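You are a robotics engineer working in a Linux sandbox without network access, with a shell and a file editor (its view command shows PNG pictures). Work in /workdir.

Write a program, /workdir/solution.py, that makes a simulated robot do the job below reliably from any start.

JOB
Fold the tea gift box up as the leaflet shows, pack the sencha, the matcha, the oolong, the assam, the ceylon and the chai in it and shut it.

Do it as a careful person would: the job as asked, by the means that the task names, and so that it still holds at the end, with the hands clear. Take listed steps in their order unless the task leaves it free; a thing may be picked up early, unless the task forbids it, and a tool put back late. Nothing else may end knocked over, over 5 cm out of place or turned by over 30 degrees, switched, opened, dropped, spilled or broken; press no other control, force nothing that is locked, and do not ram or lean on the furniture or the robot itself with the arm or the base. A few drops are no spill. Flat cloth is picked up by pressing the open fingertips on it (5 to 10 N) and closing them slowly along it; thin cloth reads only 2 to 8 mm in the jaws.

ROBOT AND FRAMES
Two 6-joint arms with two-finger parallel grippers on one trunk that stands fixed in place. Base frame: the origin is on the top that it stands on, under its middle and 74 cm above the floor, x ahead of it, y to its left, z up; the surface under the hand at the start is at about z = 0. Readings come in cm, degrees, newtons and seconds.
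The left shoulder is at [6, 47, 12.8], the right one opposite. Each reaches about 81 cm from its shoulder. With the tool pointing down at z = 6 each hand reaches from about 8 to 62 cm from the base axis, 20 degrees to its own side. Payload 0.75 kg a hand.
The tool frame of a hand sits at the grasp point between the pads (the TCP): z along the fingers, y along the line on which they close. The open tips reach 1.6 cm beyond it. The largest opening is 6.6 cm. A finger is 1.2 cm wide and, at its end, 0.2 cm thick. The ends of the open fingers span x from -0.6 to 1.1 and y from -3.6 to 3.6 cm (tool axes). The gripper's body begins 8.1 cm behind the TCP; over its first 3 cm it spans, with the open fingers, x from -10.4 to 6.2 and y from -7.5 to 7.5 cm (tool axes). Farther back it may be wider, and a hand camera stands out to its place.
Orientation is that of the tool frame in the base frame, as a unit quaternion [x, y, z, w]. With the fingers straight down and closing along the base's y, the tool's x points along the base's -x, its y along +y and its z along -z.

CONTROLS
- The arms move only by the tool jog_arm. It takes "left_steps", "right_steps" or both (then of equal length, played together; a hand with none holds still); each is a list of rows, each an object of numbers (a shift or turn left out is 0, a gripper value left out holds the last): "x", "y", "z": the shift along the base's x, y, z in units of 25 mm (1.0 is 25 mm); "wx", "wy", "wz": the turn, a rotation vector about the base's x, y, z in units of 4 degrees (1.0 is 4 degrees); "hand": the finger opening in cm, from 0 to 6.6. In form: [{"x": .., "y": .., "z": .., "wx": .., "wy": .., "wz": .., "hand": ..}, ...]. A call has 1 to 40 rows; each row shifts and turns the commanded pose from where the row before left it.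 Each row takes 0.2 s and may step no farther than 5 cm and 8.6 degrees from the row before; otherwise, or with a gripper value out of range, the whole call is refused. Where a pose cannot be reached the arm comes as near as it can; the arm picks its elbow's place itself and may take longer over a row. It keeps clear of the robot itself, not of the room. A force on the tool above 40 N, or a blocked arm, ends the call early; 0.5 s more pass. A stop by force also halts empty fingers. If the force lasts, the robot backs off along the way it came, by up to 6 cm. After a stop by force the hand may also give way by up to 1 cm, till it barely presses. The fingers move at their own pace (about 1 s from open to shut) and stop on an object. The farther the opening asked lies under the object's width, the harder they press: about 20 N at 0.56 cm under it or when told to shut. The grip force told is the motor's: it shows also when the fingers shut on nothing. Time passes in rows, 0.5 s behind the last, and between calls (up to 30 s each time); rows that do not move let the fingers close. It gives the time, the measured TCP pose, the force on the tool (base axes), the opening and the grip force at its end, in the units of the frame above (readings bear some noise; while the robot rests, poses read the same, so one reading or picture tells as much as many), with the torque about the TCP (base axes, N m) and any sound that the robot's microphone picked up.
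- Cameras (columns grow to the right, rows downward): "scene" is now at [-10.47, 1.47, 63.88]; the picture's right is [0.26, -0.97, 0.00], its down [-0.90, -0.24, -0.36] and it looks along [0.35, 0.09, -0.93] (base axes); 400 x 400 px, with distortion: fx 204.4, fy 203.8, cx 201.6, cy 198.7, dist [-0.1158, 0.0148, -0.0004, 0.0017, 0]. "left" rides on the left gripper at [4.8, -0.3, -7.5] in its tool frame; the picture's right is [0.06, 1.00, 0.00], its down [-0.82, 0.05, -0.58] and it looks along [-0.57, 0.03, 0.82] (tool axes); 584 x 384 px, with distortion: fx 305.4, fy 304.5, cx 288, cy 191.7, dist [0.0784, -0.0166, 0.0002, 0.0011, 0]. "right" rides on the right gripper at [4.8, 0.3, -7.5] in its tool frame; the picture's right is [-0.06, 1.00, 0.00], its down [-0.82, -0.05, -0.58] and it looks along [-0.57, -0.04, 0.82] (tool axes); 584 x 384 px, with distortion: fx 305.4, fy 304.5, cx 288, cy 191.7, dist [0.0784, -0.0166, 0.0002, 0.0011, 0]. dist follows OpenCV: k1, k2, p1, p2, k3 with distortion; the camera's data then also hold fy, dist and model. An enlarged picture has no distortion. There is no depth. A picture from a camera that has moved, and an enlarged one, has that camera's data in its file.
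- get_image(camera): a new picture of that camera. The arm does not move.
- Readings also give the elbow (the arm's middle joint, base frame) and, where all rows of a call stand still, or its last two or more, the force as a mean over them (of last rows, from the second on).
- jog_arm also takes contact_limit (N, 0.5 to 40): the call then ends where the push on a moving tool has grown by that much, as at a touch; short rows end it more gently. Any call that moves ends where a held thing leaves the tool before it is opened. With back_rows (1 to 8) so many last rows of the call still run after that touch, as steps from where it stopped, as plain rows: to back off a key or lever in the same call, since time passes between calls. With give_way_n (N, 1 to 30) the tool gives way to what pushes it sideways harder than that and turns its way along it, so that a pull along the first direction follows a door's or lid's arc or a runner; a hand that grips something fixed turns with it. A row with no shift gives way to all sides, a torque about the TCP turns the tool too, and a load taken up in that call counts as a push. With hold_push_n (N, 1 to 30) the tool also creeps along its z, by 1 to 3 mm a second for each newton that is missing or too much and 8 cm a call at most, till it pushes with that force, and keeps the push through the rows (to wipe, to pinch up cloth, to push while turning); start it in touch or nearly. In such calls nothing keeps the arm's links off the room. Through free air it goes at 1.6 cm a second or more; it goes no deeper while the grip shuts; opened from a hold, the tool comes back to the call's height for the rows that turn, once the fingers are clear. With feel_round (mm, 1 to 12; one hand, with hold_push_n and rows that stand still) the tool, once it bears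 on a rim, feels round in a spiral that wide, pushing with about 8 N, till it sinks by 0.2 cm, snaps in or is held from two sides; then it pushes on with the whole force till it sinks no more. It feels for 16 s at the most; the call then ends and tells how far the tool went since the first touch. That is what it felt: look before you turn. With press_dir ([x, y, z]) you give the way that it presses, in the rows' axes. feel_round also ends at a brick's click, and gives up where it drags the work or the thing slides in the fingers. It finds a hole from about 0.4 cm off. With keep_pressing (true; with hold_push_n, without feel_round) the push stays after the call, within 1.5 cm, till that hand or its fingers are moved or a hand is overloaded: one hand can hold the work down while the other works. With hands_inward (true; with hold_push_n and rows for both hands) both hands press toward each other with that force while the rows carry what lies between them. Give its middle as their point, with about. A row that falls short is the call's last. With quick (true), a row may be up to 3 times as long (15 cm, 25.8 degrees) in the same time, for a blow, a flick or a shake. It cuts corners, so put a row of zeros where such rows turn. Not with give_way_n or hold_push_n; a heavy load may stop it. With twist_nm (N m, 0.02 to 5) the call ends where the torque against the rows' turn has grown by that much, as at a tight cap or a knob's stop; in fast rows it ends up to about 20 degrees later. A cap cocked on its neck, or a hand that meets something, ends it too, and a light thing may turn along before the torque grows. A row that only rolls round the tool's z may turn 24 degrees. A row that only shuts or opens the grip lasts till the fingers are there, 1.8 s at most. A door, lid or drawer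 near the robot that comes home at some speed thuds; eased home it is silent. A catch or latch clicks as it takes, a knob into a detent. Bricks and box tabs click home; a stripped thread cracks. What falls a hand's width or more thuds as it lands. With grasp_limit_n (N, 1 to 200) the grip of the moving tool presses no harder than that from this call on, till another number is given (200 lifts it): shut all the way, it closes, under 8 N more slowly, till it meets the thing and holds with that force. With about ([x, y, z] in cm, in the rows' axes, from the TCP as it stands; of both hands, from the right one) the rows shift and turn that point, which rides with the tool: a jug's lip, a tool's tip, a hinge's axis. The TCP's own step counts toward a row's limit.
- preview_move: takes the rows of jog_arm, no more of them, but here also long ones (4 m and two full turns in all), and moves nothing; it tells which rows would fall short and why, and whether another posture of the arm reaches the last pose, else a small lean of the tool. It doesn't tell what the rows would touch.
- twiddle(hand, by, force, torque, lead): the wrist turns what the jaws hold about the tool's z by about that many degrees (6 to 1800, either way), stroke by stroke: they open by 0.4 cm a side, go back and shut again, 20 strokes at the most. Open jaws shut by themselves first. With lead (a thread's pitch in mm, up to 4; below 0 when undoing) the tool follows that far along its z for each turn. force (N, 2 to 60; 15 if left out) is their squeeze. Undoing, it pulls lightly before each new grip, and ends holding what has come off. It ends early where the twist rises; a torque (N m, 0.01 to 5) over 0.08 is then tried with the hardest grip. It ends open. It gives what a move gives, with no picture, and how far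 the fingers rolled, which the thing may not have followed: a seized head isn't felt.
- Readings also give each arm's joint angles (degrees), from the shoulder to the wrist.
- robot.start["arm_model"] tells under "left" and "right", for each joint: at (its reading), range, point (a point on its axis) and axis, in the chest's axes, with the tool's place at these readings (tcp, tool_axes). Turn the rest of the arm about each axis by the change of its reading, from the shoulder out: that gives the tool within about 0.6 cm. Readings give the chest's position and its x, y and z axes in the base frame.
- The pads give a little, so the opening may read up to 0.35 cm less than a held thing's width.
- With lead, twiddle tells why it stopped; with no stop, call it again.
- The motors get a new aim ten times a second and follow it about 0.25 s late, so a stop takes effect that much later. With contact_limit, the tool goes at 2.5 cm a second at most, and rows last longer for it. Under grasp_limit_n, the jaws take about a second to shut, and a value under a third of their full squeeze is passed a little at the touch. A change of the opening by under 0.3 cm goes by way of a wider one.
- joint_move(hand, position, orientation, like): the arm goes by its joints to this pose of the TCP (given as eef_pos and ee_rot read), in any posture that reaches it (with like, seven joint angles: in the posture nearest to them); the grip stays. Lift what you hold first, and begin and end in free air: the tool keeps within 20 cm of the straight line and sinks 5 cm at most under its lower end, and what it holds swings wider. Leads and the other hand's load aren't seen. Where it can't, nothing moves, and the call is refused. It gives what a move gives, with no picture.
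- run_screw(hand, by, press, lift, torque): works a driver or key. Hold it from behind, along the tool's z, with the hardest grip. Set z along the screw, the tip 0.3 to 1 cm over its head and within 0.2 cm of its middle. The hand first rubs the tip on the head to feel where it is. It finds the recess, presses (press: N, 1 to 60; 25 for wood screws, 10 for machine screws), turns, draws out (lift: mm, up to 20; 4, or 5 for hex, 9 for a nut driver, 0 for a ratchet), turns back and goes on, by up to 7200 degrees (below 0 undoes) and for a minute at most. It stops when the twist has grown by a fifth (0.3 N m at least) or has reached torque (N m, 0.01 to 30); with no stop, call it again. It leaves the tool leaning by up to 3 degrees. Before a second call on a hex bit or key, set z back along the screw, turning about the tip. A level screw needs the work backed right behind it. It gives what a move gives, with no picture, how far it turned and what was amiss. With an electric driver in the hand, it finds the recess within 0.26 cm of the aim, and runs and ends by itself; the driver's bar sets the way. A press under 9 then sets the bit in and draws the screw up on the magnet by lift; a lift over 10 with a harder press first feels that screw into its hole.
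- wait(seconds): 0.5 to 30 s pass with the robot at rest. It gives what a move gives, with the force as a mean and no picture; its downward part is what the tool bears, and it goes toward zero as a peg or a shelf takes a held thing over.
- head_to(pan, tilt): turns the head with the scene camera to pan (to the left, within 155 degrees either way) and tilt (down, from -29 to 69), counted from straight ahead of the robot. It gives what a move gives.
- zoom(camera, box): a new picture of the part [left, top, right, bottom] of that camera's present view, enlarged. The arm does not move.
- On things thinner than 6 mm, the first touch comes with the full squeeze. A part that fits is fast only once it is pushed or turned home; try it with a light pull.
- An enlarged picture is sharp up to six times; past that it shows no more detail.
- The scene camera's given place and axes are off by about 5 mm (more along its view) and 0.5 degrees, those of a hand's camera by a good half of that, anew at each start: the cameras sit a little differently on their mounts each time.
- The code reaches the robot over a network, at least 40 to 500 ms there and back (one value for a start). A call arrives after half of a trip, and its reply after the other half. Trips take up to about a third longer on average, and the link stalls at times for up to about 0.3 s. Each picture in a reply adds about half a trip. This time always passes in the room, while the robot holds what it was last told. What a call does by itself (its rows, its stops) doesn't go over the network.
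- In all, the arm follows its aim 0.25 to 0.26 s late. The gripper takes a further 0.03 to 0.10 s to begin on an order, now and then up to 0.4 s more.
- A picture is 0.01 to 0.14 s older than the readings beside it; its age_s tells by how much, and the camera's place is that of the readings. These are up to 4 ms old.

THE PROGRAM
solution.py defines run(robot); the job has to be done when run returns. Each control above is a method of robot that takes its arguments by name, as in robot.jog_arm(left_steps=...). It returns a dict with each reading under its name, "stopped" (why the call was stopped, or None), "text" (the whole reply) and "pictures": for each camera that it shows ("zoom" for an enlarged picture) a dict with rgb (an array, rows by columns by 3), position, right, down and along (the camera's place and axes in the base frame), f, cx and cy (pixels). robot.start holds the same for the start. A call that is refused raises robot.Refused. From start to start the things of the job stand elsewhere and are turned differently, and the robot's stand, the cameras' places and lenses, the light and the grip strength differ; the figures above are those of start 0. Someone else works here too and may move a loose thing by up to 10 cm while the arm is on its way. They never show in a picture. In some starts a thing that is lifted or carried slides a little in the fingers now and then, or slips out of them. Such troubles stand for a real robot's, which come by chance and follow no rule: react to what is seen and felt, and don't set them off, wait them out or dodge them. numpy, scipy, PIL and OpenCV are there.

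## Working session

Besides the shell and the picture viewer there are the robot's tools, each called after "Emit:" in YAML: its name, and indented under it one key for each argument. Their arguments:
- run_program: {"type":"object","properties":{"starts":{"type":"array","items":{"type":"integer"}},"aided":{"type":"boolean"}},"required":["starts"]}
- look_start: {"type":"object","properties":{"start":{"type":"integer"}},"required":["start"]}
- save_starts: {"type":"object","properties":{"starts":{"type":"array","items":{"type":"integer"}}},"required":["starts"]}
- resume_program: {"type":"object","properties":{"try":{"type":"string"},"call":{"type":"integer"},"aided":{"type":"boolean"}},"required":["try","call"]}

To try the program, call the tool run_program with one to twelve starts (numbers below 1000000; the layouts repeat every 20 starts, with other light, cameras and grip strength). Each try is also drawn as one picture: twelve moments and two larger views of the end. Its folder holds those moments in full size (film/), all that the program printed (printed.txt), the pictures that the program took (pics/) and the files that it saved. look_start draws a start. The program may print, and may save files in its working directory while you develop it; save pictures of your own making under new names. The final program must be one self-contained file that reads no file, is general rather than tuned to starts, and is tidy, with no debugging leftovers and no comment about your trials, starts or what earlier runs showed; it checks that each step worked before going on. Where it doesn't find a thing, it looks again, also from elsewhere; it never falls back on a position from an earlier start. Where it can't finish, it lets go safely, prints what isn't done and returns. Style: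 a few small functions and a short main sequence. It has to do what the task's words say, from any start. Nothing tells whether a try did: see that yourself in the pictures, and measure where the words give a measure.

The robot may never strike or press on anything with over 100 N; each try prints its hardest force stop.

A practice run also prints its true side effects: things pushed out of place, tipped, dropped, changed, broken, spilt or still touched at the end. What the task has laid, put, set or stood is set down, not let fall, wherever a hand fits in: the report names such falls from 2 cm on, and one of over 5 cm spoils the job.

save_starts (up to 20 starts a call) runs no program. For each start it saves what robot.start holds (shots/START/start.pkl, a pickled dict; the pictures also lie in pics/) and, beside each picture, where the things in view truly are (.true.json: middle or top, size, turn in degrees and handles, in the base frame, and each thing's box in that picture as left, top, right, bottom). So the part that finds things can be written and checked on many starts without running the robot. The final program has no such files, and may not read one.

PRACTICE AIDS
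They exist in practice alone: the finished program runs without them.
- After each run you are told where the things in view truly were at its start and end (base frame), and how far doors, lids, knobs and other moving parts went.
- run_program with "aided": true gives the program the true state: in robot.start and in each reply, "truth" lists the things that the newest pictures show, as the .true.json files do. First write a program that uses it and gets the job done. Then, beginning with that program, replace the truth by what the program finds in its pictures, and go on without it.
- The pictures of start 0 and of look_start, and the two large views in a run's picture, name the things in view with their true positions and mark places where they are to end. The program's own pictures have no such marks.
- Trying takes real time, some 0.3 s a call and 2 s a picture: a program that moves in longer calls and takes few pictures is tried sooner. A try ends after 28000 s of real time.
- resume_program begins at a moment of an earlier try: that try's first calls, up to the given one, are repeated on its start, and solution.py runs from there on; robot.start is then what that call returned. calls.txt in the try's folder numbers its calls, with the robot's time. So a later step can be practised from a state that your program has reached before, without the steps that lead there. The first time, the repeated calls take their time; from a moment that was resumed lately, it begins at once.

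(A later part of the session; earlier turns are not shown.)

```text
truly, parts that move: tea gift box left back ear turns from 90 (shut) to 0 (open) degrees: 0 at the start, -27.9 to 93.6 on the way, 89.4 at the end; tea gift box left lid wing turns from 90 (shut) to 0 (open) degrees: 0 at the start, 0 to 172 on the way, 96.2 at the end; tea gift box left side turns from 90 (shut) to 0 (open) degrees: -0 at the start, -0 to 146.6 on the way, 89.7 at the end; tea gift box left front ear turns from 90 (shut) to 0 (open) degrees: -0 at the start, -27.9 to 114.9 on the way, 89.6 at the end; tea gift box back wall turns from 90 (shut) to 0 (open) degrees: 0 at the start, -2.7 to 90.6 on the way, 87.4 at the end; tea gift box lid turns from 90 (shut) to 0 (open) degrees: 0 at the start, -0.4 to 95.5 on the way, 95.5 at the end; tea gift box right side turns from 90 (shut) to 0 (open) degrees: -0 at the start, -0 to 143.4 on the way, 90.1 at the end; tea gift box right front ear turns from 90 (shut) to 0 (open) degrees: -0 at the start, -20.1 to 116.9 on the way, 89.6 at the end

start 145: the program ran to its end; ended at 585 s after 288 calls; force stops 0; side effects: none; picture: runs/086_start145/film.png
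truly, at the start (base frame, cm): tea gift box middle [16.5, 7.5, 0.2], turned -92.0 degrees; sencha middle [4.4, 29.5, 1.0], turned -81.0 degrees; tea gift box inside top [16.7, 7.5, 0.3], turned -92.0 degrees; matcha middle [6.1, -16.0, 1.0], turned -83.0 degrees; oolong middle [11.8, 29.3, 1.0], turned -83.0 degrees; assam middle [13.6, -16.3, 1.0], turned -69.0 degrees; ceylon middle [22.0, 29.3, 1.0], turned -86.0 degrees; chai middle [24.0, -9.5, 1.0], turned -85.0 degrees; orange t-shirt middle [41.0, 52.3, 2.2], its own corners (two of the hem, then the upper outer ends) [[38.7, 57.3, 0.3], [41.6, 51.9, 0.2], [34.8, 49.1, 0.1], [52.5, 56.7, 0.2]], the middle of its top edge [44.5, 47.8, 0.2], 22% lying open; tea gift box left back ear middle [25.7, 17.5, 0.2], turned to 0.0 degrees (shut 90.0, open 0.0); tea gift box left lid wing middle [34.4, 16.2, 0.2], turned to 0.0 degrees (shut 90.0, open 0.0); tea gift box left side middle [16.9, 17.9, 0.2], turned to -0.0 degrees (shut 90.0, open 0.0); teal shorts middle [16.4, 70.5, 1.8], its own corners (two of the hem, then the upper outer ends) [[10.8, 71.4, 0.1], [20.5, 72.1, 0.1], [27.8, 71.3, 0.2], [20.8, 67.9, 0.1]], the middle of its top edge [28.2, 65.2, 0.6], 41% lying open; tea gift box left front ear middle [7.7, 18.2, 0.2], turned to -0.0 degrees (shut 90.0, open 0.0); tea gift box lid middle [33.8, 6.8, 0.2], turned to 0.0 degrees (shut 90.0, open 0.0); tea gift box back wall middle [25.4, 7.1, 0.2], turned to 0.0 degrees (shut 90.0, open 0.0)
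truly, at the end (base frame, cm): tea gift box middle [14.0, 10.8, 0.2], turned -96.0 degrees; tea gift box inside top [14.1, 10.8, 0.3], turned -96.0 degrees; tea gift box left side middle [14.8, 18.9, 2.4], turned to 89.7 degrees (shut 90.0, open 0.0); tea gift box left lid wing middle [15.2, 18.3, 2.7], turned to 94.4 degrees (shut 90.0, open 0.0); orange t-shirt middle [41.0, 52.3, 2.2], its own corners (two of the hem, then the upper outer ends) [[38.7, 57.3, 0.3], [41.6, 51.9, 0.2], [34.8, 49.1, 0.1], [52.5, 56.7, 0.2]], the middle of its top edge [44.5, 47.8, 0.2], 22% lying open; tea gift box back wall middle [20.7, 10.1, 2.4], turned to 87.4 degrees (shut 90.0, open 0.0); tea gift box lid middle [14.7, 10.7, 4.4], turned to 94.9 degrees (shut 90.0, open 0.0); tea gift box wall top middle [7.6, 11.5, 4.7], turned to 85.3 degrees (shut 90.0, open 0.0); tea gift box right back ear middle [19.7, 4.5, 2.4], turned to 90.1 degrees (shut 90.0, open 0.0); tea gift box lid flap middle [8.5, 11.4, 2.3], turned to 84.8 degrees (shut 90.0, open 0.0); tea gift box right side middle [13.1, 2.7, 2.4], turned to 89.7 degrees (shut 90.0, open 0.0); tea gift box inner wall middle [8.0, 11.4, 2.5], turned to 93.8 degrees (shut 90.0, open 0.0); tea gift box right lid wing middle [13.7, 3.3, 2.7], turned to 96.4 degrees (shut 90.0, open 0.0); tea gift box front wall middle [7.3, 11.5, 2.4], turned to 89.4 degrees (shut 90.0, open 0.0); box leaflet middle [52.2, 8.4, 13.3], turned -96.0 degrees; teal shorts middle [16.4, 70.5, 1.8], its own corners (two of the hem, then the upper outer ends) [[10.8, 71.4, 0.1], [20.5, 72.1, 0.1], [27.8, 71.3, 0.2], [20.8, 67.9, 0.1]], the middle of its top edge [28.2, 65.2, 0.6], 41% lying open
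truly, parts that move: tea gift box left back ear turns from 90 (shut) to 0 (open) degrees: 0 at the start, -29.2 to 94.4 on the way, 90.3 at the end; tea gift box left lid wing turns from 90 (shut) to 0 (open) degrees: 0 at the start, 0 to 169.6 on the way, 94.4 at the end; tea gift box left side turns from 90 (shut) to 0 (open) degrees: -0 at the start, -0 to 147.1 on the way, 89.7 at the end; tea gift box left front ear turns from 90 (shut) to 0 (open) degrees: -0 at the start, -29.1 to 115.4 on the way, 89.6 at the end; tea gift box lid turns from 90 (shut) to 0 (open) degrees: 0 at the start, -0.4 to 94.9 on the way, 94.9 at the end; tea gift box back wall turns from 90 (shut) to 0 (open) degrees: 0 at the start, -2.4 to 90.7 on the way, 87.4 at the end; tea gift box right side turns from 90 (shut) to 0 (open) degrees: -0 at the start, -0 to 140.8 on the way, 89.7 at the end; tea gift box right front ear turns from 90 (shut) to 0 (open) degrees: -0 at the start, -13.1 to 103.4 on the way, 89.6 at the end

start 146: the program ran to its end; ended at 473 s after 187 calls; force stops 0; side effects: none; picture: runs/086_start146/film.png
truly, at the start (base frame, cm): tea gift box middle [16.9, 10.7, 0.2], turned -95.0 degrees; sencha middle [3.0, 26.8, 1.0], turned -63.0 degrees; tea gift box inside top [17.1, 10.7, 0.3], turned -95.0 degrees; matcha middle [3.5, -14.9, 1.0], turned -103.0 degrees; oolong middle [11.7, 28.1, 1.0], turned -81.0 degrees; assam middle [12.5, -12.1, 1.0], turned -74.0 degrees; ceylon middle [19.5, 28.7, 1.0], turned -100.0 degrees; chai middle [23.7, -11.3, 1.0], turned -108.0 degrees; tea gift box right back ear middle [24.8, -0.4, 0.2], turned to 0.0 degrees (shut 90.0, open 0.0); tea gift box right lid wing middle [33.6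, -0.2, 0.2], turned to 0.0 degrees (shut 90.0, open 0.0); tea gift box back wall middle [25.8, 9.9, 0.2], turned to 0.0 degrees (shut 90.0, open 0.0); tea gift box lid middle [34.2, 9.2, 0.2], turned to 0.0 degrees (shut 90.0, open 0.0); tea gift box right side middle [16.0, 0.3, 0.2], turned to -0.0 degrees (shut 90.0, open 0.0); tea gift box lid flap middle [42.1, 8.5, 0.2], turned to -0.1 degrees (shut 90.0, open 0.0); box leaflet middle [52.9, 7.5, 13.4], turned -95.0 degrees; tea gift box left lid wing middle [35.3, 18.5, 0.2], turned to 0.0 degrees (shut 90.0, open 0.0)
truly, at the end (base frame, cm): tea gift box middle [12.7, 7.5, 0.2], turned -96.0 degrees; sencha middle [3.6, 30.1, 1.0], turned -57.0 degrees; tea gift box inside top [12.8, 7.5, 0.3], turned -96.0 degrees; matcha middle [3.5, -14.9, 1.0], turned -103.0 degrees; oolong middle [11.9, 28.8, 1.0], turned -82.0 degrees; assam middle [12.5, -12.1, 1.0], turned -74.0 degrees; ceylon middle [19.5, 28.7, 1.0], turned -100.0 degrees; chai middle [23.7, -11.3, 1.0], turned -108.0 degrees; tea gift box left lid wing middle [30.7, 15.1, 3.2], turned to 0.5 degrees (shut 90.0, open 0.0); tea gift box right lid wing middle [28.5, -1.7, 4.8], turned to 92.3 degrees (shut 90.0, open 0.0); tea gift box left side middle [13.5, 15.7, 2.4], turned to 88.9 degrees (shut 90.0, open 0.0); tea gift box left back ear middle [19.4, 12.5, 2.4], turned to 92.7 degrees (shut 90.0, open 0.0); orange t-shirt middle [41.0, 52.3, 2.2], its own corners (two of the hem, then the upper outer ends) [[38.7, 57.3, 0.3], [41.6, 51.9, 0.2], [34.8, 49.1, 0.1], [52.5, 56.7, 0.2]], the middle of its top edge [44.5, 47.8, 0.2], 22% lying open; tea gift box right back ear middle [18.3, 1.3, 2.4], turned to 92.1 degrees (shut 90.0, open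 0.0); tea gift box right side middle [11.9, -0.6, 2.4], turned to 89.3 degrees (shut 90.0, open 0.0); tea gift box lid middle [29.5, 5.8, 3.1], turned to -0.0 degrees (shut 90.0, open 0.0)
truly, parts that move: tea gift box right back ear turns from 90 (shut) to 0 (open) degrees: 0 at the start, -15 to 94.1 on the way, 92.1 at the end; tea gift box right lid wing turns from 90 (shut) to 0 (open) degrees: 0 at the start, 0 to 164.9 on the way, 92.3 at the end; tea gift box back wall turns from 90 (shut) to 0 (open) degrees: 0 at the start, -2.1 to 38.8 on the way, 15.7 at the end; tea gift box lid turns from 90 (shut) to 0 (open) degrees: 0 at the start, -0.4 to 9.1 on the way, -0 at the end; tea gift box right side turns from 90 (shut) to 0 (open) degrees: -0 at the start, -0 to 141.6 on the way, 89.3 at the end; tea gift box lid flap turns from 90 (shut) to 0 (open) degrees: -0.1 at the start, -0.1 to 115.9 on the way, 64.3 at the end; tea gift box left lid wing turns from 90 (shut) to 0 (open) degrees: 0 at the start, 0 to 12.9 on the way, 0.5 at the end; tea gift box left side turns from 90 (shut) to 0 (open) degrees: -0 at the start, -0 to 145.5 on the way, 88.9 at the end

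start 147: the program ran to its end; ended at 715 s after 303 calls; force stops 0; side effects: none; picture: runs/086_start147/film.png
truly, at the start (base frame, cm): tea gift box middle [16.6, 5.7, 0.2], turned -84.0 degrees; sencha middle [3.4, 27.6, 1.0], turned -98.0 degrees; tea gift box inside top [16.8, 5.7, 0.3], turned -84.0 degrees; matcha middle [5.9, -13.3, 1.0], turned -79.0 degrees; oolong middle [10.5, 30.5, 1.0], turned -99.0 degrees; assam middle [14.9, -16.3, 1.0], turned -77.0 degrees; ceylon middle [24.3, 29.9, 1.0], turned -110.0 degrees; chai middle [23.1, -14.2, 1.0], turned -89.0 degrees; orange t-shirt middle [41.0, 52.3, 2.2], its own corners (two of the hem, then the upper outer ends) [[38.7, 57.3, 0.3], [41.6, 51.9, 0.2], [34.8, 49.1, 0.1], [52.5, 56.7, 0.2]], the middle of its top edge [44.5, 47.8, 0.2], 22% lying open; tea gift box left lid wing middle [33.1, 16.9, 0.2], turned to 0.0 degrees (shut 90.0, open 0.0); tea gift box left back ear middle [24.3, 17.0, 0.2], turned to 0.0 degrees (shut 90.0, open 0.0); box leaflet middle [52.6, 9.5, 13.4], turned -84.0 degrees; tea gift box left side middle [15.5, 16.0, 0.2], turned to -0.0 degrees (shut 90.0, open 0.0); tea gift box lid flap middle [41.8, 8.3, 0.2], turned to -0.1 degrees (shut 90.0, open 0.0); tea gift box lid middle [33.9, 7.5, 0.2], turned to 0.0 degrees (shut 90.0, open 0.0); tea gift box back wall middle [25.5, 6.6, 0.2], turned to 0.0 degrees (shut 90.0, open 0.0)
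truly, at the end (base frame, cm): tea gift box middle [12.8, 10.4, 0.2], turned -95.0 degrees; tea gift box inside top [12.9, 10.4, 0.3], turned -95.0 degrees; tea gift box left side middle [13.4, 18.5, 2.4], turned to 89.7 degrees (shut 90.0, open 0.0); tea gift box left lid wing middle [13.8, 17.8, 2.8], turned to 97.1 degrees (shut 90.0, open 0.0); orange t-shirt middle [41.0, 52.3, 2.2], its own corners (two of the hem, then the upper outer ends) [[38.7, 57.3, 0.3], [41.6, 51.9, 0.2], [34.8, 49.1, 0.1], [52.5, 56.7, 0.2]], the middle of its top edge [44.5, 47.8, 0.2], 22% lying open; tea gift box back wall middle [19.5, 9.9, 2.4], turned to 87.4 degrees (shut 90.0, open 0.0); tea gift box lid middle [13.5, 10.4, 4.5], turned to 94.3 degrees (shut 90.0, open 0.0); tea gift box wall top middle [6.4, 10.9, 4.7], turned to 86.0 degrees (shut 90.0, open 0.0); tea gift box lid flap middle [7.3, 10.8, 2.5], turned to 85.3 degrees (shut 90.0, open 0.0); tea gift box right back ear middle [18.6, 4.3, 2.4], turned to 90.3 degrees (shut 90.0, open 0.0); tea gift box inner wall middle [6.8, 10.9, 2.5], turned to 93.1 degrees (shut 90.0, open 0.0); tea gift box right side middle [12.1, 2.3, 2.4], turned to 89.7 degrees (shut 90.0, open 0.0); tea gift box right lid wing middle [12.7, 2.9, 2.8], turned to 97.4 degrees (shut 90.0, open 0.0); tea gift box front wall middle [6.1, 10.9, 2.4], turned to 89.4 degrees (shut 90.0, open 0.0); box leaflet middle [51.4, 9.9, 13.3], turned -87.0 degrees; teal shorts middle [16.4, 70.5, 1.8], its own corners (two of the hem, then the upper outer ends) [[10.8, 71.4, 0.1], [20.5, 72.1, 0.1], [27.8, 71.3, 0.2], [20.8, 67.9, 0.1]], the middle of its top edge [28.2, 65.2, 0.6], 41% lying open
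truly, parts that move: tea gift box left lid wing turns from 90 (shut) to 0 (open) degrees: 0 at the start, 0 to 172 on the way, 97.1 at the end; tea gift box left back ear turns from 90 (shut) to 0 (open) degrees: 0 at the start, -37.9 to 93.9 on the way, 90.3 at the end; tea gift box left side turns from 90 (shut) to 0 (open) degrees: -0 at the start, -0 to 149.2 on the way, 89.7 at the end; tea gift box lid flap turns from 90 (shut) to 0 (open) degrees: -0.1 at the start, -0.1 to 119.8 on the way, 85.3 at the end; tea gift box lid turns from 90 (shut) to 0 (open) degrees: 0 at the start, -0.7 to 94.3 on the way, 94.3 at the end; tea gift box back wall turns from 90 (shut) to 0 (open) degrees: 0 at the start, -2.2 to 90.6 on the way, 87.4 at the end; tea gift box right side turns from 90 (shut) to 0 (open) degrees: -0 at the start, -0 to 141.9 on the way, 89.7 at the end; tea gift box right front ear turns from 90 (shut) to 0 (open) degrees: -0 at the start, -15.9 to 105 on the way, 89.6 at the end

start 148: the program ran to its end; ended at 594 s after 287 calls; force stops 0; side effects: tea box lid is still touched; picture: runs/086_start148/film.png
truly, at the start (base frame, cm): tea gift box middle [17.1, 5.5, 0.2], turned -86.0 degrees; sencha middle [2.6, 26.2, 1.0], turned -108.0 degrees; tea gift box inside top [17.2, 5.5, 0.3], turned -86.0 degrees; matcha middle [3.7, -11.7, 1.0], turned -113.0 degrees; oolong middle [10.8, 28.7, 1.0], turned -96.0 degrees; assam middle [14.5, -12.0, 1.0], turned -71.0 degrees; ceylon middle [19.0, 29.8, 1.0], turned -54.0 degrees; chai middle [21.1, -15.9, 1.0], turned -88.0 degrees; tea gift box back wall middle [26.0, 6.2, 0.2], turned to 0.0 degrees (shut 90.0, open 0.0); tea gift box right back ear middle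 [26.7, -4.2, 0.2], turned to 0.0 degrees (shut 90.0, open 0.0); tea gift box lid middle [34.3, 6.8, 0.2], turned to 0.0 degrees (shut 90.0, open 0.0); tea gift box right lid wing middle [35.3, -2.5, 0.2], turned to 0.0 degrees (shut 90.0, open 0.0); tea gift box right side middle [17.9, -4.9, 0.2], turned to -0.0 degrees (shut 90.0, open 0.0); tea gift box lid flap middle [42.3, 7.4, 0.2], turned to -0.1 degrees (shut 90.0, open 0.0); tea gift box left back ear middle [25.1, 16.5, 0.2], turned to 0.0 degrees (shut 90.0, open 0.0); tea gift box left lid wing middle [33.9, 16.2, 0.2], turned to 0.0 degrees (shut 90.0, open 0.0)
truly, at the end (base frame, cm): tea gift box middle [14.2, 7.2, 0.2], turned -96.0 degrees; sencha middle [12.4, 11.8, 1.3], turned -113.0 degrees; matcha middle [11.4, 2.7, 1.3], turned -115.0 degrees; oolong middle [16.9, 11.4, 1.3], turned 171.0 degrees; assam middle [16.1, 2.8, 1.3], turned 12.0 degrees; ceylon middle [11.9, 7.7, 1.3], turned -56.0 degrees; tea gift box lid flap middle [8.6, 7.9, 8.3], turned to 63.6 degrees (shut 90.0, open 0.0); tea gift box wall top middle [7.8, 7.9, 4.7], turned to 86.0 degrees (shut 90.0, open 0.0); tea gift box inner wall middle [8.2, 7.9, 2.5], turned to 93.1 degrees (shut 90.0, open 0.0); tea gift box front wall middle [7.5, 8.0, 2.4], turned to 89.4 degrees (shut 90.0, open 0.0); tea gift box lid middle [15.6, 7.1, 7.0], turned to 72.5 degrees (shut 90.0, open 0.0); tea gift box right front ear middle [7.3, 2.6, 2.5], turned to 89.6 degrees (shut 90.0, open 0.0); tea gift box right back ear middle [19.8, 0.9, 2.4], turned to 89.1 degrees (shut 90.0, open 0.0); tea gift box back wall middle [21.0, 6.5, 2.4], turned to 84.6 degrees (shut 90.0, open 0.0); tea gift box right lid wing middle [13.8, -0.4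, 5.6], turned to 93.5 degrees (shut 90.0, open 0.0); tea gift box left lid wing middle [15.5, 14.7, 5.6], turned to 93.0 degrees (shut 90.0, open 0.0)
truly, parts that move: tea gift box back wall turns from 90 (shut) to 0 (open) degrees: 0 at the start, -2.5 to 90.6 on the way, 84.6 at the end; tea gift box right back ear turns from 90 (shut) to 0 (open) degrees: 0 at the start, -16.9 to 94.8 on the way, 89.1 at the end; tea gift box lid turns from 90 (shut) to 0 (open) degrees: 0 at the start, -0.5 to 76.4 on the way, 72.5 at the end; tea gift box right lid wing turns from 90 (shut) to 0 (open) degrees: 0 at the start, 0 to 168.8 on the way, 93.5 at the end; tea gift box right side turns from 90 (shut) to 0 (open) degrees: -0 at the start, -0 to 142.3 on the way, 89 at the end; tea gift box lid flap turns from 90 (shut) to 0 (open) degrees: -0.1 at the start, -0.4 to 110.4 on the way, 63.6 at the end; tea gift box left back ear turns from 90 (shut) to 0 (open) degrees: 0 at the start, -31.9 to 93.5 on the way, 92.3 at the end; tea gift box left lid wing turns from 90 (shut) to 0 (open) degrees: 0 at the start, 0 to 167.6 on the way, 93 at the end

start 149: the program ran to its end; ended at 607 s after 285 calls; force stops 0; side effects: none; picture: runs/086_start149/film.png
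truly, at the start (base frame, cm): tea gift box middle [16.4, 7.4, 0.2], turned -87.0 degrees; sencha middle [3.7, 28.0, 1.0], turned -62.0 degrees; tea gift box inside top [16.6, 7.4, 0.3], turned -87.0 degrees; matcha middle [4.8, -10.9, 1.0], turned -66.0 degrees; oolong middle [12.0, 28.9, 1.0], turned -84.0 degrees; assam middle [11.6, -16.1, 1.0], turned -84.0 degrees; ceylon middle [19.9, 25.7, 1.0], turned -79.0 degrees; chai middle [24.8, -14.8, 1.0], turned -73.0 degrees; tea gift box right back ear middle [25.9, -2.5, 0.2], turned to 0.0 degrees (shut 90.0, open 0.0); tea gift box right lid wing middle [34.5, -1.0, 0.2], turned to 0.0 degrees (shut 90.0, open 0.0); tea gift box back wall middle [25.3, 7.9, 0.2], turned to 0.0 degrees (shut 90.0, open 0.0); tea gift box lid middle [33.7, 8.4, 0.2], turned to 0.0 degrees (shut 90.0, open 0.0); tea gift box right side middle [17.0, -3.0, 0.2], turned to -0.0 degrees (shut 90.0, open 0.0); tea gift box lid flap middle [41.6, 8.8, 0.2], turned to -0.1 degrees (shut 90.0, open 0.0); tea gift box left lid wing middle [33.4, 17.8, 0.2], turned to 0.0 degrees (shut 90.0, open 0.0); box leaflet middle [52.5, 9.5, 13.4], turned -87.0 degrees
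truly, at the end (base frame, cm): tea gift box middle [13.6, 10.0, 0.2], turned -95.0 degrees; tea gift box inside top [13.7, 10.0, 0.3], turned -95.0 degrees; tea gift box left side middle [14.3, 18.1, 2.4], turned to 89.2 degrees (shut 90.0, open 0.0); tea gift box left lid wing middle [14.7, 17.5, 2.9], turned to 95.6 degrees (shut 90.0, open 0.0); tea gift box left back ear middle [20.4, 15.1, 2.4], turned to 89.4 degrees (shut 90.0, open 0.0); orange t-shirt middle [41.0, 52.3, 2.2], its own corners (two of the hem, then the upper outer ends) [[38.7, 57.3, 0.3], [41.6, 51.9, 0.2], [34.8, 49.1, 0.1], [52.5, 56.7, 0.2]], the middle of its top edge [44.5, 47.8, 0.2], 22% lying open; tea gift box back wall middle [20.3, 9.4, 2.4], turned to 87.3 degrees (shut 90.0, open 0.0); tea gift box lid middle [14.3, 9.9, 4.6], turned to 93.5 degrees (shut 90.0, open 0.0); tea gift box wall top middle [7.2, 10.5, 4.7], turned to 87.2 degrees (shut 90.0, open 0.0); tea gift box right back ear middle [19.4, 3.9, 2.4], turned to 89.4 degrees (shut 90.0, open 0.0); tea gift box right side middle [12.9, 1.9, 2.4], turned to 89.9 degrees (shut 90.0, open 0.0); tea gift box right lid wing middle [13.4, 2.4, 2.9], turned to 94.2 degrees (shut 90.0, open 0.0); tea gift box lid flap middle [8.1, 10.5, 2.7], turned to 86.1 degrees (shut 90.0, open 0.0); tea gift box inner wall middle [7.6, 10.5, 2.5], turned to 91.9 degrees (shut 90.0, open 0.0); tea gift box front wall middle [6.9, 10.6, 2.4], turned to 89.3 degrees (shut 90.0, open 0.0); box leaflet middle [51.4, 10.3, 13.3], turned -90.0 degrees
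truly, parts that move: tea gift box right back ear turns from 90 (shut) to 0 (open) degrees: 0 at the start, -13.2 to 91.1 on the way, 89.4 at the end; tea gift box right lid wing turns from 90 (shut) to 0 (open) degrees: 0 at the start, 0 to 169 on the way, 94.2 at the end; tea gift box back wall turns from 90 (shut) to 0 (open) degrees: 0 at the start, -2 to 90.6 on the way, 87.3 at the end; tea gift box lid turns from 90 (shut) to 0 (open) degrees: 0 at the start, -1.1 to 93.5 on the way, 93.5 at the end; tea gift box right side turns from 90 (shut) to 0 (open) degrees: -0 at the start, -0 to 140.8 on the way, 89.9 at the end; tea gift box lid flap turns from 90 (shut) to 0 (open) degrees: -0.1 at the start, -0.1 to 118.4 on the way, 86.1 at the end; tea gift box left lid wing turns from 90 (shut) to 0 (open) degrees: 0 at the start, 0 to 172 on the way, 95.6 at the end; tea gift box left side turns from 90 (shut) to 0 (open) degrees: -0 at the start, -0 to 148.2 on the way, 89.2 at the end

start 150: the program ran to its end; ended at 419 s after 158 calls; force stops 3, the hardest at 54 N; side effects: none; picture: runs/086_start150/film.png
truly, at the start (base frame, cm): tea gift box middle [16.5, 8.0, 0.2], turned -90.0 degrees; sencha middle [5.9, 25.7, 1.0], turned -73.0 degrees; tea gift box inside top [16.7, 8.0, 0.3], turned -90.0 degrees; matcha middle [2.5, -12.1, 1.0], turned -83.0 degrees; oolong middle [15.5, 25.8, 1.0], turned -90.0 degrees; assam middle [12.7, -16.4, 1.0], turned -68.0 degrees; ceylon middle [23.2, 29.3, 1.0], turned -72.0 degrees; chai middle [19.8, -10.7, 1.0], turned -57.0 degrees; orange t-shirt middle [41.0, 52.3, 2.2], its own corners (two of the hem, then the upper outer ends) [[38.7, 57.3, 0.3], [41.6, 51.9, 0.2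], [34.8, 49.1, 0.1], [52.5, 56.7, 0.2]], the middle of its top edge [44.5, 47.8, 0.2], 22% lying open; tea gift box left lid wing middle [34.1, 17.4, 0.2], turned to 0.0 degrees (shut 90.0, open 0.0); tea gift box left back ear middle [25.4, 18.4, 0.2], turned to 0.0 degrees (shut 90.0, open 0.0); teal shorts middle [16.4, 70.5, 1.8], its own corners (two of the hem, then the upper outer ends) [[10.8, 71.4, 0.1], [20.5, 72.1, 0.1], [27.8, 71.3, 0.2], [20.8, 67.9, 0.1]], the middle of its top edge [28.2, 65.2, 0.6], 41% lying open; tea gift box left side middle [16.5, 18.4, 0.2], turned to -0.0 degrees (shut 90.0, open 0.0)
truly, at the end (base frame, cm): tea gift box middle [14.2, 15.1, 0.2], turned -106.0 degrees; sencha middle [7.0, 29.4, 1.0], turned -77.0 degrees; tea gift box inside top [14.4, 15.0, 0.3], turned -106.0 degrees; matcha middle [2.5, -12.1, 1.0], turned -83.0 degrees; oolong middle [15.9, 27.2, 1.0], turned -94.0 degrees; assam middle [12.7, -16.4, 1.0], turned -68.0 degrees; ceylon middle [23.2, 29.3, 1.0], turned -72.0 degrees; chai middle [19.8, -10.7, 1.0], turned -57.0 degrees; tea gift box left back ear middle [25.2, 21.1, 2.3], turned to -2.9 degrees (shut 90.0, open 0.0); tea gift box left side middle [16.6, 23.4, 2.4], turned to 76.1 degrees (shut 90.0, open 0.0); tea gift box left lid wing middle [33.7, 19.2, 0.2], turned to 0.3 degrees (shut 90.0, open 0.0); tea gift box left front ear middle [9.3, 22.7, 3.0], turned to 80.7 degrees (shut 90.0, open 0.0); tea gift box back wall middle [22.8, 12.6, 0.2], turned to 0.0 degrees (shut 90.0, open 0.0); orange t-shirt middle [41.0, 52.3, 2.2], its own corners (two of the hem, then the upper outer ends) [[38.7, 57.3, 0.3], [41.6, 51.9, 0.2], [34.8, 49.1, 0.1], [52.5, 56.7, 0.2]], the middle of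 its top edge [44.5, 47.8, 0.2], 22% lying open; tea gift box inner wall middle [5.4, 17.6, 6.2], turned to 57.8 degrees (shut 90.0, open 0.0); tea gift box front wall middle [6.4, 17.3, 1.9], turned to 49.9 degrees (shut 90.0, open 0.0)
truly, parts that move: tea gift box left lid wing turns from 90 (shut) to 0 (open) degrees: 0 at the start, 0 to 0.3 on the way, 0.3 at the end; tea gift box left back ear turns from 90 (shut) to 0 (open) degrees: 0 at the start, -13.6 to 30.6 on the way, -2.9 at the end; tea gift box left side turns from 90 (shut) to 0 (open) degrees: -0 at the start, -0 to 140.4 on the way, 76.1 at the end; tea gift box right side turns from 90 (shut) to 0 (open) degrees: -0 at the start, -0 to 139.1 on the way, 78 at the end; tea gift box left front ear turns from 90 (shut) to 0 (open) degrees: -0 at the start, -12.4 to 103.3 on the way, 80.7 at the end; tea gift box right front ear turns from 90 (shut) to 0 (open) degrees: -0 at the start, -9.6 to 104.6 on the way, 87.3 at the end; tea gift box right back ear turns from 90 (shut) to 0 (open) degrees: 0 at the start, -9.5 to 0.4 on the way, 0 at the end; tea gift box front wall turns from 90 (shut) to 0 (open) degrees: -0 at the start, -0 to 90.6 on the way, 49.9 at the end

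start 151: the program ran to its end; ended at 676 s after 287 calls; force stops 0; side effects: none; picture: runs/086_start151/film.png
truly, at the start (base frame, cm): tea gift box middle [17.5, 3.8, 0.2], turned -98.0 degrees; sencha middle [7.2, 28.4, 1.0], turned -105.0 degrees; tea gift box inside top [17.6, 3.8, 0.3], turned -98.0 degrees; matcha middle [3.5, -15.3, 1.0], turned -119.0 degrees; oolong middle [13.8, 29.3, 1.0], turned -90.0 degrees; assam middle [13.1, -15.5, 1.0], turned -81.0 degrees; ceylon middle [19.6, 28.6, 1.0], turned -100.0 degrees; chai middle [21.5, -15.5, 1.0], turned -62.0 degrees; tea gift box back wall middle [26.3, 2.6, 0.2], turned to 0.0 degrees (shut 90.0, open 0.0); tea gift box lid middle [34.6, 1.4, 0.2], turned to 0.0 degrees (shut 90.0, open 0.0); tea gift box right back ear middle [24.7, -7.7, 0.2], turned to 0.0 degrees (shut 90.0, open 0.0); tea gift box right lid wing middle [33.5, -8.0, 0.2], turned to 0.0 degrees (shut 90.0, open 0.0); tea gift box left back ear middle [27.7, 12.9, 0.2], turned to 0.0 degrees (shut 90.0, open 0.0); tea gift box left lid wing middle [36.2, 10.6, 0.2], turned to 0.0 degrees (shut 90.0, open 0.0); tea gift box lid flap middle [42.5, 0.2, 0.2], turned to -0.1 degrees (shut 90.0, open 0.0); tea gift box right side middle [16.0, -6.5, 0.2], turned to -0.0 degrees (shut 90.0, open 0.0)
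truly, at the end (base frame, cm): tea gift box middle [13.1, 9.7, 0.2], turned -95.0 degrees; tea gift box inside top [13.3, 9.6, 0.3], turned -95.0 degrees; tea gift box left side middle [13.8, 17.8, 2.4], turned to 89.6 degrees (shut 90.0, open 0.0); tea gift box left lid wing middle [14.2, 17.1, 2.7], turned to 96.9 degrees (shut 90.0, open 0.0); tea gift box left back ear middle [19.9, 14.8, 2.4], turned to 89.6 degrees (shut 90.0, open 0.0); orange t-shirt middle [41.0, 52.4, 2.2], its own corners (two of the hem, then the upper outer ends) [[38.6, 57.4, 0.3], [41.6, 51.9, 0.2], [34.8, 49.1, 0.1], [52.5, 56.7, 0.2]], the middle of its top edge [44.5, 47.8, 0.2], 22% lying open; tea gift box back wall middle [19.8, 9.1, 2.4], turned to 87.4 degrees (shut 90.0, open 0.0); tea gift box lid middle [13.8, 9.6, 4.4], turned to 94.8 degrees (shut 90.0, open 0.0); tea gift box right back ear middle [19.0, 3.5, 2.4], turned to 89.6 degrees (shut 90.0, open 0.0); tea gift box right side middle [12.4, 1.5, 2.4], turned to 89.6 degrees (shut 90.0, open 0.0); tea gift box right lid wing middle [13.0, 2.1, 2.7], turned to 97.0 degrees (shut 90.0, open 0.0); tea gift box wall top middle [6.8, 10.2, 4.7], turned to 87.2 degrees (shut 90.0, open 0.0); tea gift box lid flap middle [7.6, 10.1, 2.4], turned to 84.8 degrees (shut 90.0, open 0.0); tea gift box inner wall middle [7.2, 10.1, 2.5], turned to 91.9 degrees (shut 90.0, open 0.0); tea gift box front wall middle [6.4, 10.2, 2.4], turned to 89.4 degrees (shut 90.0, open 0.0); teal shorts middle [16.3, 70.5, 1.8], its own corners (two of the hem, then the upper outer ends) [[10.8, 71.4, 0.1], [20.4, 72.1, 0.1], [27.8, 71.3, 0.2], [20.8, 67.9, 0.1]], the middle of its top edge [28.2, 65.2, 0.6], 41% lying open
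truly, parts that move: tea gift box back wall turns from 90 (shut) to 0 (open) degrees: 0 at the start, -2 to 90.7 on the way, 87.4 at the end; tea gift box lid turns from 90 (shut) to 0 (open) degrees: 0 at the start, -0.5 to 94.8 on the way, 94.8 at the end; tea gift box right back ear turns from 90 (shut) to 0 (open) degrees: 0 at the start, -17.4 to 94.9 on the way, 89.6 at the end; tea gift box right lid wing turns from 90 (shut) to 0 (open) degrees: 0 at the start, 0 to 172 on the way, 97 at the end; tea gift box left back ear turns from 90 (shut) to 0 (open) degrees: 0 at the start, -30 to 94.2 on the way, 89.6 at the end; tea gift box left lid wing turns from 90 (shut) to 0 (open) degrees: 0 at the start, 0 to 172 on the way, 96.9 at the end; tea gift box lid flap turns from 90 (shut) to 0 (open) degrees: -0.1 at the start, -0.1 to 116.3 on the way, 84.8 at the end; tea gift box right side turns from 90 (shut) to 0 (open) degrees: -0 at the start, -0 to 142.4 on the way, 89.6 at the end

start 152: the program ran to its end; ended at 609 s after 292 calls; force stops 0; side effects: none; picture: runs/086_start152/film.png
truly, at the start (base frame, cm): tea gift box middle [16.9, 8.3, 0.2], turned -96.0 degrees; sencha middle [6.3, 29.7, 1.0], turned -136.0 degrees; tea gift box inside top [17.0, 8.3, 0.3], turned -96.0 degrees; matcha middle [6.0, -10.7, 1.0], turned -81.0 degrees; oolong middle [14.6, 30.6, 1.0], turned -64.0 degrees; assam middle [14.4, -9.8, 1.0], turned -93.0 degrees; ceylon middle [20.7, 26.5, 1.0], turned -86.0 degrees; chai middle [22.0, -12.4, 1.0], turned -82.0 degrees; orange t-shirt middle [41.0, 52.3, 2.2], its own corners (two of the hem, then the upper outer ends) [[38.7, 57.3, 0.3], [41.6, 51.9, 0.2], [34.8, 49.1, 0.1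], [52.5, 56.7, 0.2]], the middle of its top edge [44.5, 47.8, 0.2], 22% lying open; teal shorts middle [16.4, 70.5, 1.8], its own corners (two of the hem, then the upper outer ends) [[10.8, 71.4, 0.1], [20.5, 72.1, 0.1], [27.8, 71.3, 0.2], [20.8, 67.9, 0.1]], the middle of its top edge [28.2, 65.2, 0.6], 41% lying open; tea gift box left back ear middle [26.8, 17.6, 0.2], turned to 0.0 degrees (shut 90.0, open 0.0); tea gift box left side middle [18.0, 18.6, 0.2], turned to -0.0 degrees (shut 90.0, open 0.0); tea gift box left lid wing middle [35.4, 15.6, 0.2], turned to 0.0 degrees (shut 90.0, open 0.0); tea gift box left front ear middle [8.9, 19.7, 0.2], turned to -0.0 degrees (shut 90.0, open 0.0)
truly, at the end (base frame, cm): tea gift box middle [13.7, 10.0, 0.2], turned -96.0 degrees; tea gift box inside top [13.9, 10.0, 0.3], turned -96.0 degrees; tea gift box left side middle [14.6, 18.1, 2.4], turned to 89.5 degrees (shut 90.0, open 0.0); tea gift box left lid wing middle [14.9, 17.4, 2.7], turned to 96.4 degrees (shut 90.0, open 0.0); orange t-shirt middle [41.0, 52.3, 2.2], its own corners (two of the hem, then the upper outer ends) [[38.7, 57.3, 0.3], [41.6, 51.9, 0.2], [34.8, 49.1, 0.1], [52.5, 56.7, 0.2]], the middle of its top edge [44.5, 47.8, 0.2], 22% lying open; tea gift box back wall middle [20.4, 9.3, 2.4], turned to 88.8 degrees (shut 90.0, open 0.0); tea gift box lid middle [14.3, 9.9, 4.4], turned to 93.8 degrees (shut 90.0, open 0.0); tea gift box wall top middle [7.4, 10.7, 4.7], turned to 86.6 degrees (shut 90.0, open 0.0); tea gift box lid flap middle [8.2, 10.6, 2.3], turned to 86.1 degrees (shut 90.0, open 0.0); tea gift box right back ear middle [19.4, 3.7, 2.4], turned to 89.7 degrees (shut 90.0, open 0.0); tea gift box inner wall middle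 [7.8, 10.7, 2.5], turned to 92.5 degrees (shut 90.0, open 0.0); tea gift box right side middle [12.8, 1.9, 2.4], turned to 89.5 degrees (shut 90.0, open 0.0); tea gift box right lid wing middle [13.3, 2.5, 2.7], turned to 96.5 degrees (shut 90.0, open 0.0); tea gift box front wall middle [7.1, 10.7, 2.4], turned to 89.4 degrees (shut 90.0, open 0.0); teal shorts middle [16.4, 70.5, 1.8], its own corners (two of the hem, then the upper outer ends) [[10.8, 71.4, 0.1], [20.5, 72.1, 0.1], [27.8, 71.3, 0.2], [20.8, 67.9, 0.1]], the middle of its top edge [28.2, 65.2, 0.6], 41% lying open; box leaflet middle [52.4, 5.3, 13.3], turned -99.0 degrees
truly, parts that move: tea gift box left back ear turns from 90 (shut) to 0 (open) degrees: 0 at the start, -25.5 to 93.3 on the way, 89.5 at the end; tea gift box left side turns from 90 (shut) to 0 (open) degrees: -0 at the start, -0 to 145.4 on the way, 89.5 at the end; tea gift box left lid wing turns from 90 (shut) to 0 (open) degrees: 0 at the start, 0 to 172 on the way, 96.4 at the end; tea gift box left front ear turns from 90 (shut) to 0 (open) degrees: -0 at the start, -25.6 to 115 on the way, 89.6 at the end; tea gift box right side turns from 90 (shut) to 0 (open) degrees: -0 at the start, -0 to 142.2 on the way, 89.5 at the end; tea gift box right front ear turns from 90 (shut) to 0 (open) degrees: -0 at the start, -17 to 136.8 on the way, 89.6 at the end; tea gift box right back ear turns from 90 (shut) to 0 (open) degrees: 0 at the start, -16.9 to 94.5 on the way, 89.7 at the end; tea gift box front wall turns from 90 (shut) to 0 (open) degrees: -0 at the start, -0 to 90.5 on the way, 89.4 at the end

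start 153: the program ran to its end; ended at 631 s after 287 calls; force stops 0; side effects: none; picture: runs/086_start153/film.png
truly, at the start (base frame, cm): tea gift box middle [16.5, 4.8, 0.2], turned -97.0 degrees; sencha middle [5.3, 27.3, 1.0], turned -110.0 degrees; tea gift box inside top [16.6, 4.8, 0.3], turned -97.0 degrees; matcha middle [2.6, -10.8, 1.0], turned -93.0 degrees; oolong middle [12.5, 29.1, 1.0], turned -69.0 degrees; assam middle [10.7, -16.1, 1.0], turned -100.0 degrees; ceylon middle [19.4, 29.3, 1.0], turned -93.0 degrees; chai middle [24.0, -14.8, 1.0], turned -103.0 degrees; orange t-shirt middle [41.0, 52.3, 2.2], its own corners (two of the hem, then the upper outer ends) [[38.7, 57.3, 0.3], [41.6, 51.9, 0.2], [34.8, 49.1, 0.1], [52.5, 56.7, 0.2]], the middle of its top edge [44.5, 47.8, 0.2], 22% lying open; teal shorts middle [16.4, 70.5, 1.8], its own corners (two of the hem, then the upper outer ends) [[10.8, 71.4, 0.1], [20.5, 72.1, 0.1], [27.8, 71.3, 0.2], [20.8, 67.9, 0.1]], the middle of its top edge [28.2, 65.2, 0.6], 41% lying open; tea gift box left back ear middle [26.5, 14.1, 0.2], turned to 0.0 degrees (shut 90.0, open 0.0); tea gift box left lid wing middle [35.1, 12.0, 0.2], turned to 0.0 degrees (shut 90.0, open 0.0); tea gift box left side middle [17.7, 15.2, 0.2], turned to -0.0 degrees (shut 90.0, open 0.0)
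truly, at the end (base frame, cm): tea gift box middle [13.8, 9.6, 0.2], turned -97.0 degrees; tea gift box inside top [13.9, 9.6, 0.3], turned -97.0 degrees; tea gift box left side middle [14.7, 17.7, 2.4], turned to 89.7 degrees (shut 90.0, open 0.0); tea gift box left lid wing middle [15.1, 17.0, 2.8], turned to 96.4 degrees (shut 90.0, open 0.0); tea gift box left back ear middle [20.7, 14.4, 2.4], turned to 90.9 degrees (shut 90.0, open 0.0); orange t-shirt middle [41.0, 52.3, 2.2], its own corners (two of the hem, then the upper outer ends) [[38.7, 57.3, 0.3], [41.6, 51.9, 0.2], [34.8, 49.1, 0.1], [52.5, 56.7, 0.2]], the middle of its top edge [44.5, 47.8, 0.2], 22% lying open; tea gift box back wall middle [20.5, 8.8, 2.4], turned to 87.5 degrees (shut 90.0, open 0.0); tea gift box lid middle [14.5, 9.5, 4.5], turned to 94.3 degrees (shut 90.0, open 0.0); tea gift box right back ear middle [19.3, 3.3, 2.4], turned to 90.9 degrees (shut 90.0, open 0.0); tea gift box right side middle [12.8, 1.5, 2.4], turned to 89.7 degrees (shut 90.0, open 0.0); tea gift box wall top middle [7.5, 10.3, 4.7], turned to 84.8 degrees (shut 90.0, open 0.0); tea gift box right lid wing middle [13.3, 2.1, 2.8], turned to 95.9 degrees (shut 90.0, open 0.0); tea gift box lid flap middle [8.3, 10.2, 2.5], turned to 85.3 degrees (shut 90.0, open 0.0); tea gift box inner wall middle [7.8, 10.3, 2.5], turned to 94.2 degrees (shut 90.0, open 0.0); tea gift box front wall middle [7.1, 10.4, 2.4], turned to 89.4 degrees (shut 90.0, open 0.0); teal shorts middle [16.4, 70.5, 1.8], its own corners (two of the hem, then the upper outer ends) [[10.8, 71.4, 0.1], [20.5, 72.1, 0.1], [27.8, 71.3, 0.2], [20.8, 67.9, 0.1]], the middle of its top edge [28.2, 65.2, 0.6], 41% lying open
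truly, parts that move: tea gift box left back ear turns from 90 (shut) to 0 (open) degrees: 0 at the start, -33.5 to 93.7 on the way, 90.9 at the end; tea gift box left lid wing turns from 90 (shut) to 0 (open) degrees: 0 at the start, 0 to 172 on the way, 96.4 at the end; tea gift box left side turns from 90 (shut) to 0 (open) degrees: -0 at the start, -0 to 148.1 on the way, 89.7 at the end; tea gift box right side turns from 90 (shut) to 0 (open) degrees: -0 at the start, -0 to 139.5 on the way, 89.7 at the end; tea gift box left front ear turns from 90 (shut) to 0 (open) degrees: -0 at the start, -33.6 to 114.5 on the way, 89.6 at the end; tea gift box right front ear turns from 90 (shut) to 0 (open) degrees: -0 at the start, -10.5 to 103.7 on the way, 89.6 at the end; tea gift box right back ear turns from 90 (shut) to 0 (open) degrees: 0 at the start, -10.5 to 94.4 on the way, 90.9 at the end; tea gift box front wall turns from 90 (shut) to 0 (open) degrees: -0 at the start, -0 to 90.5 on the way, 89.4 at the end
```

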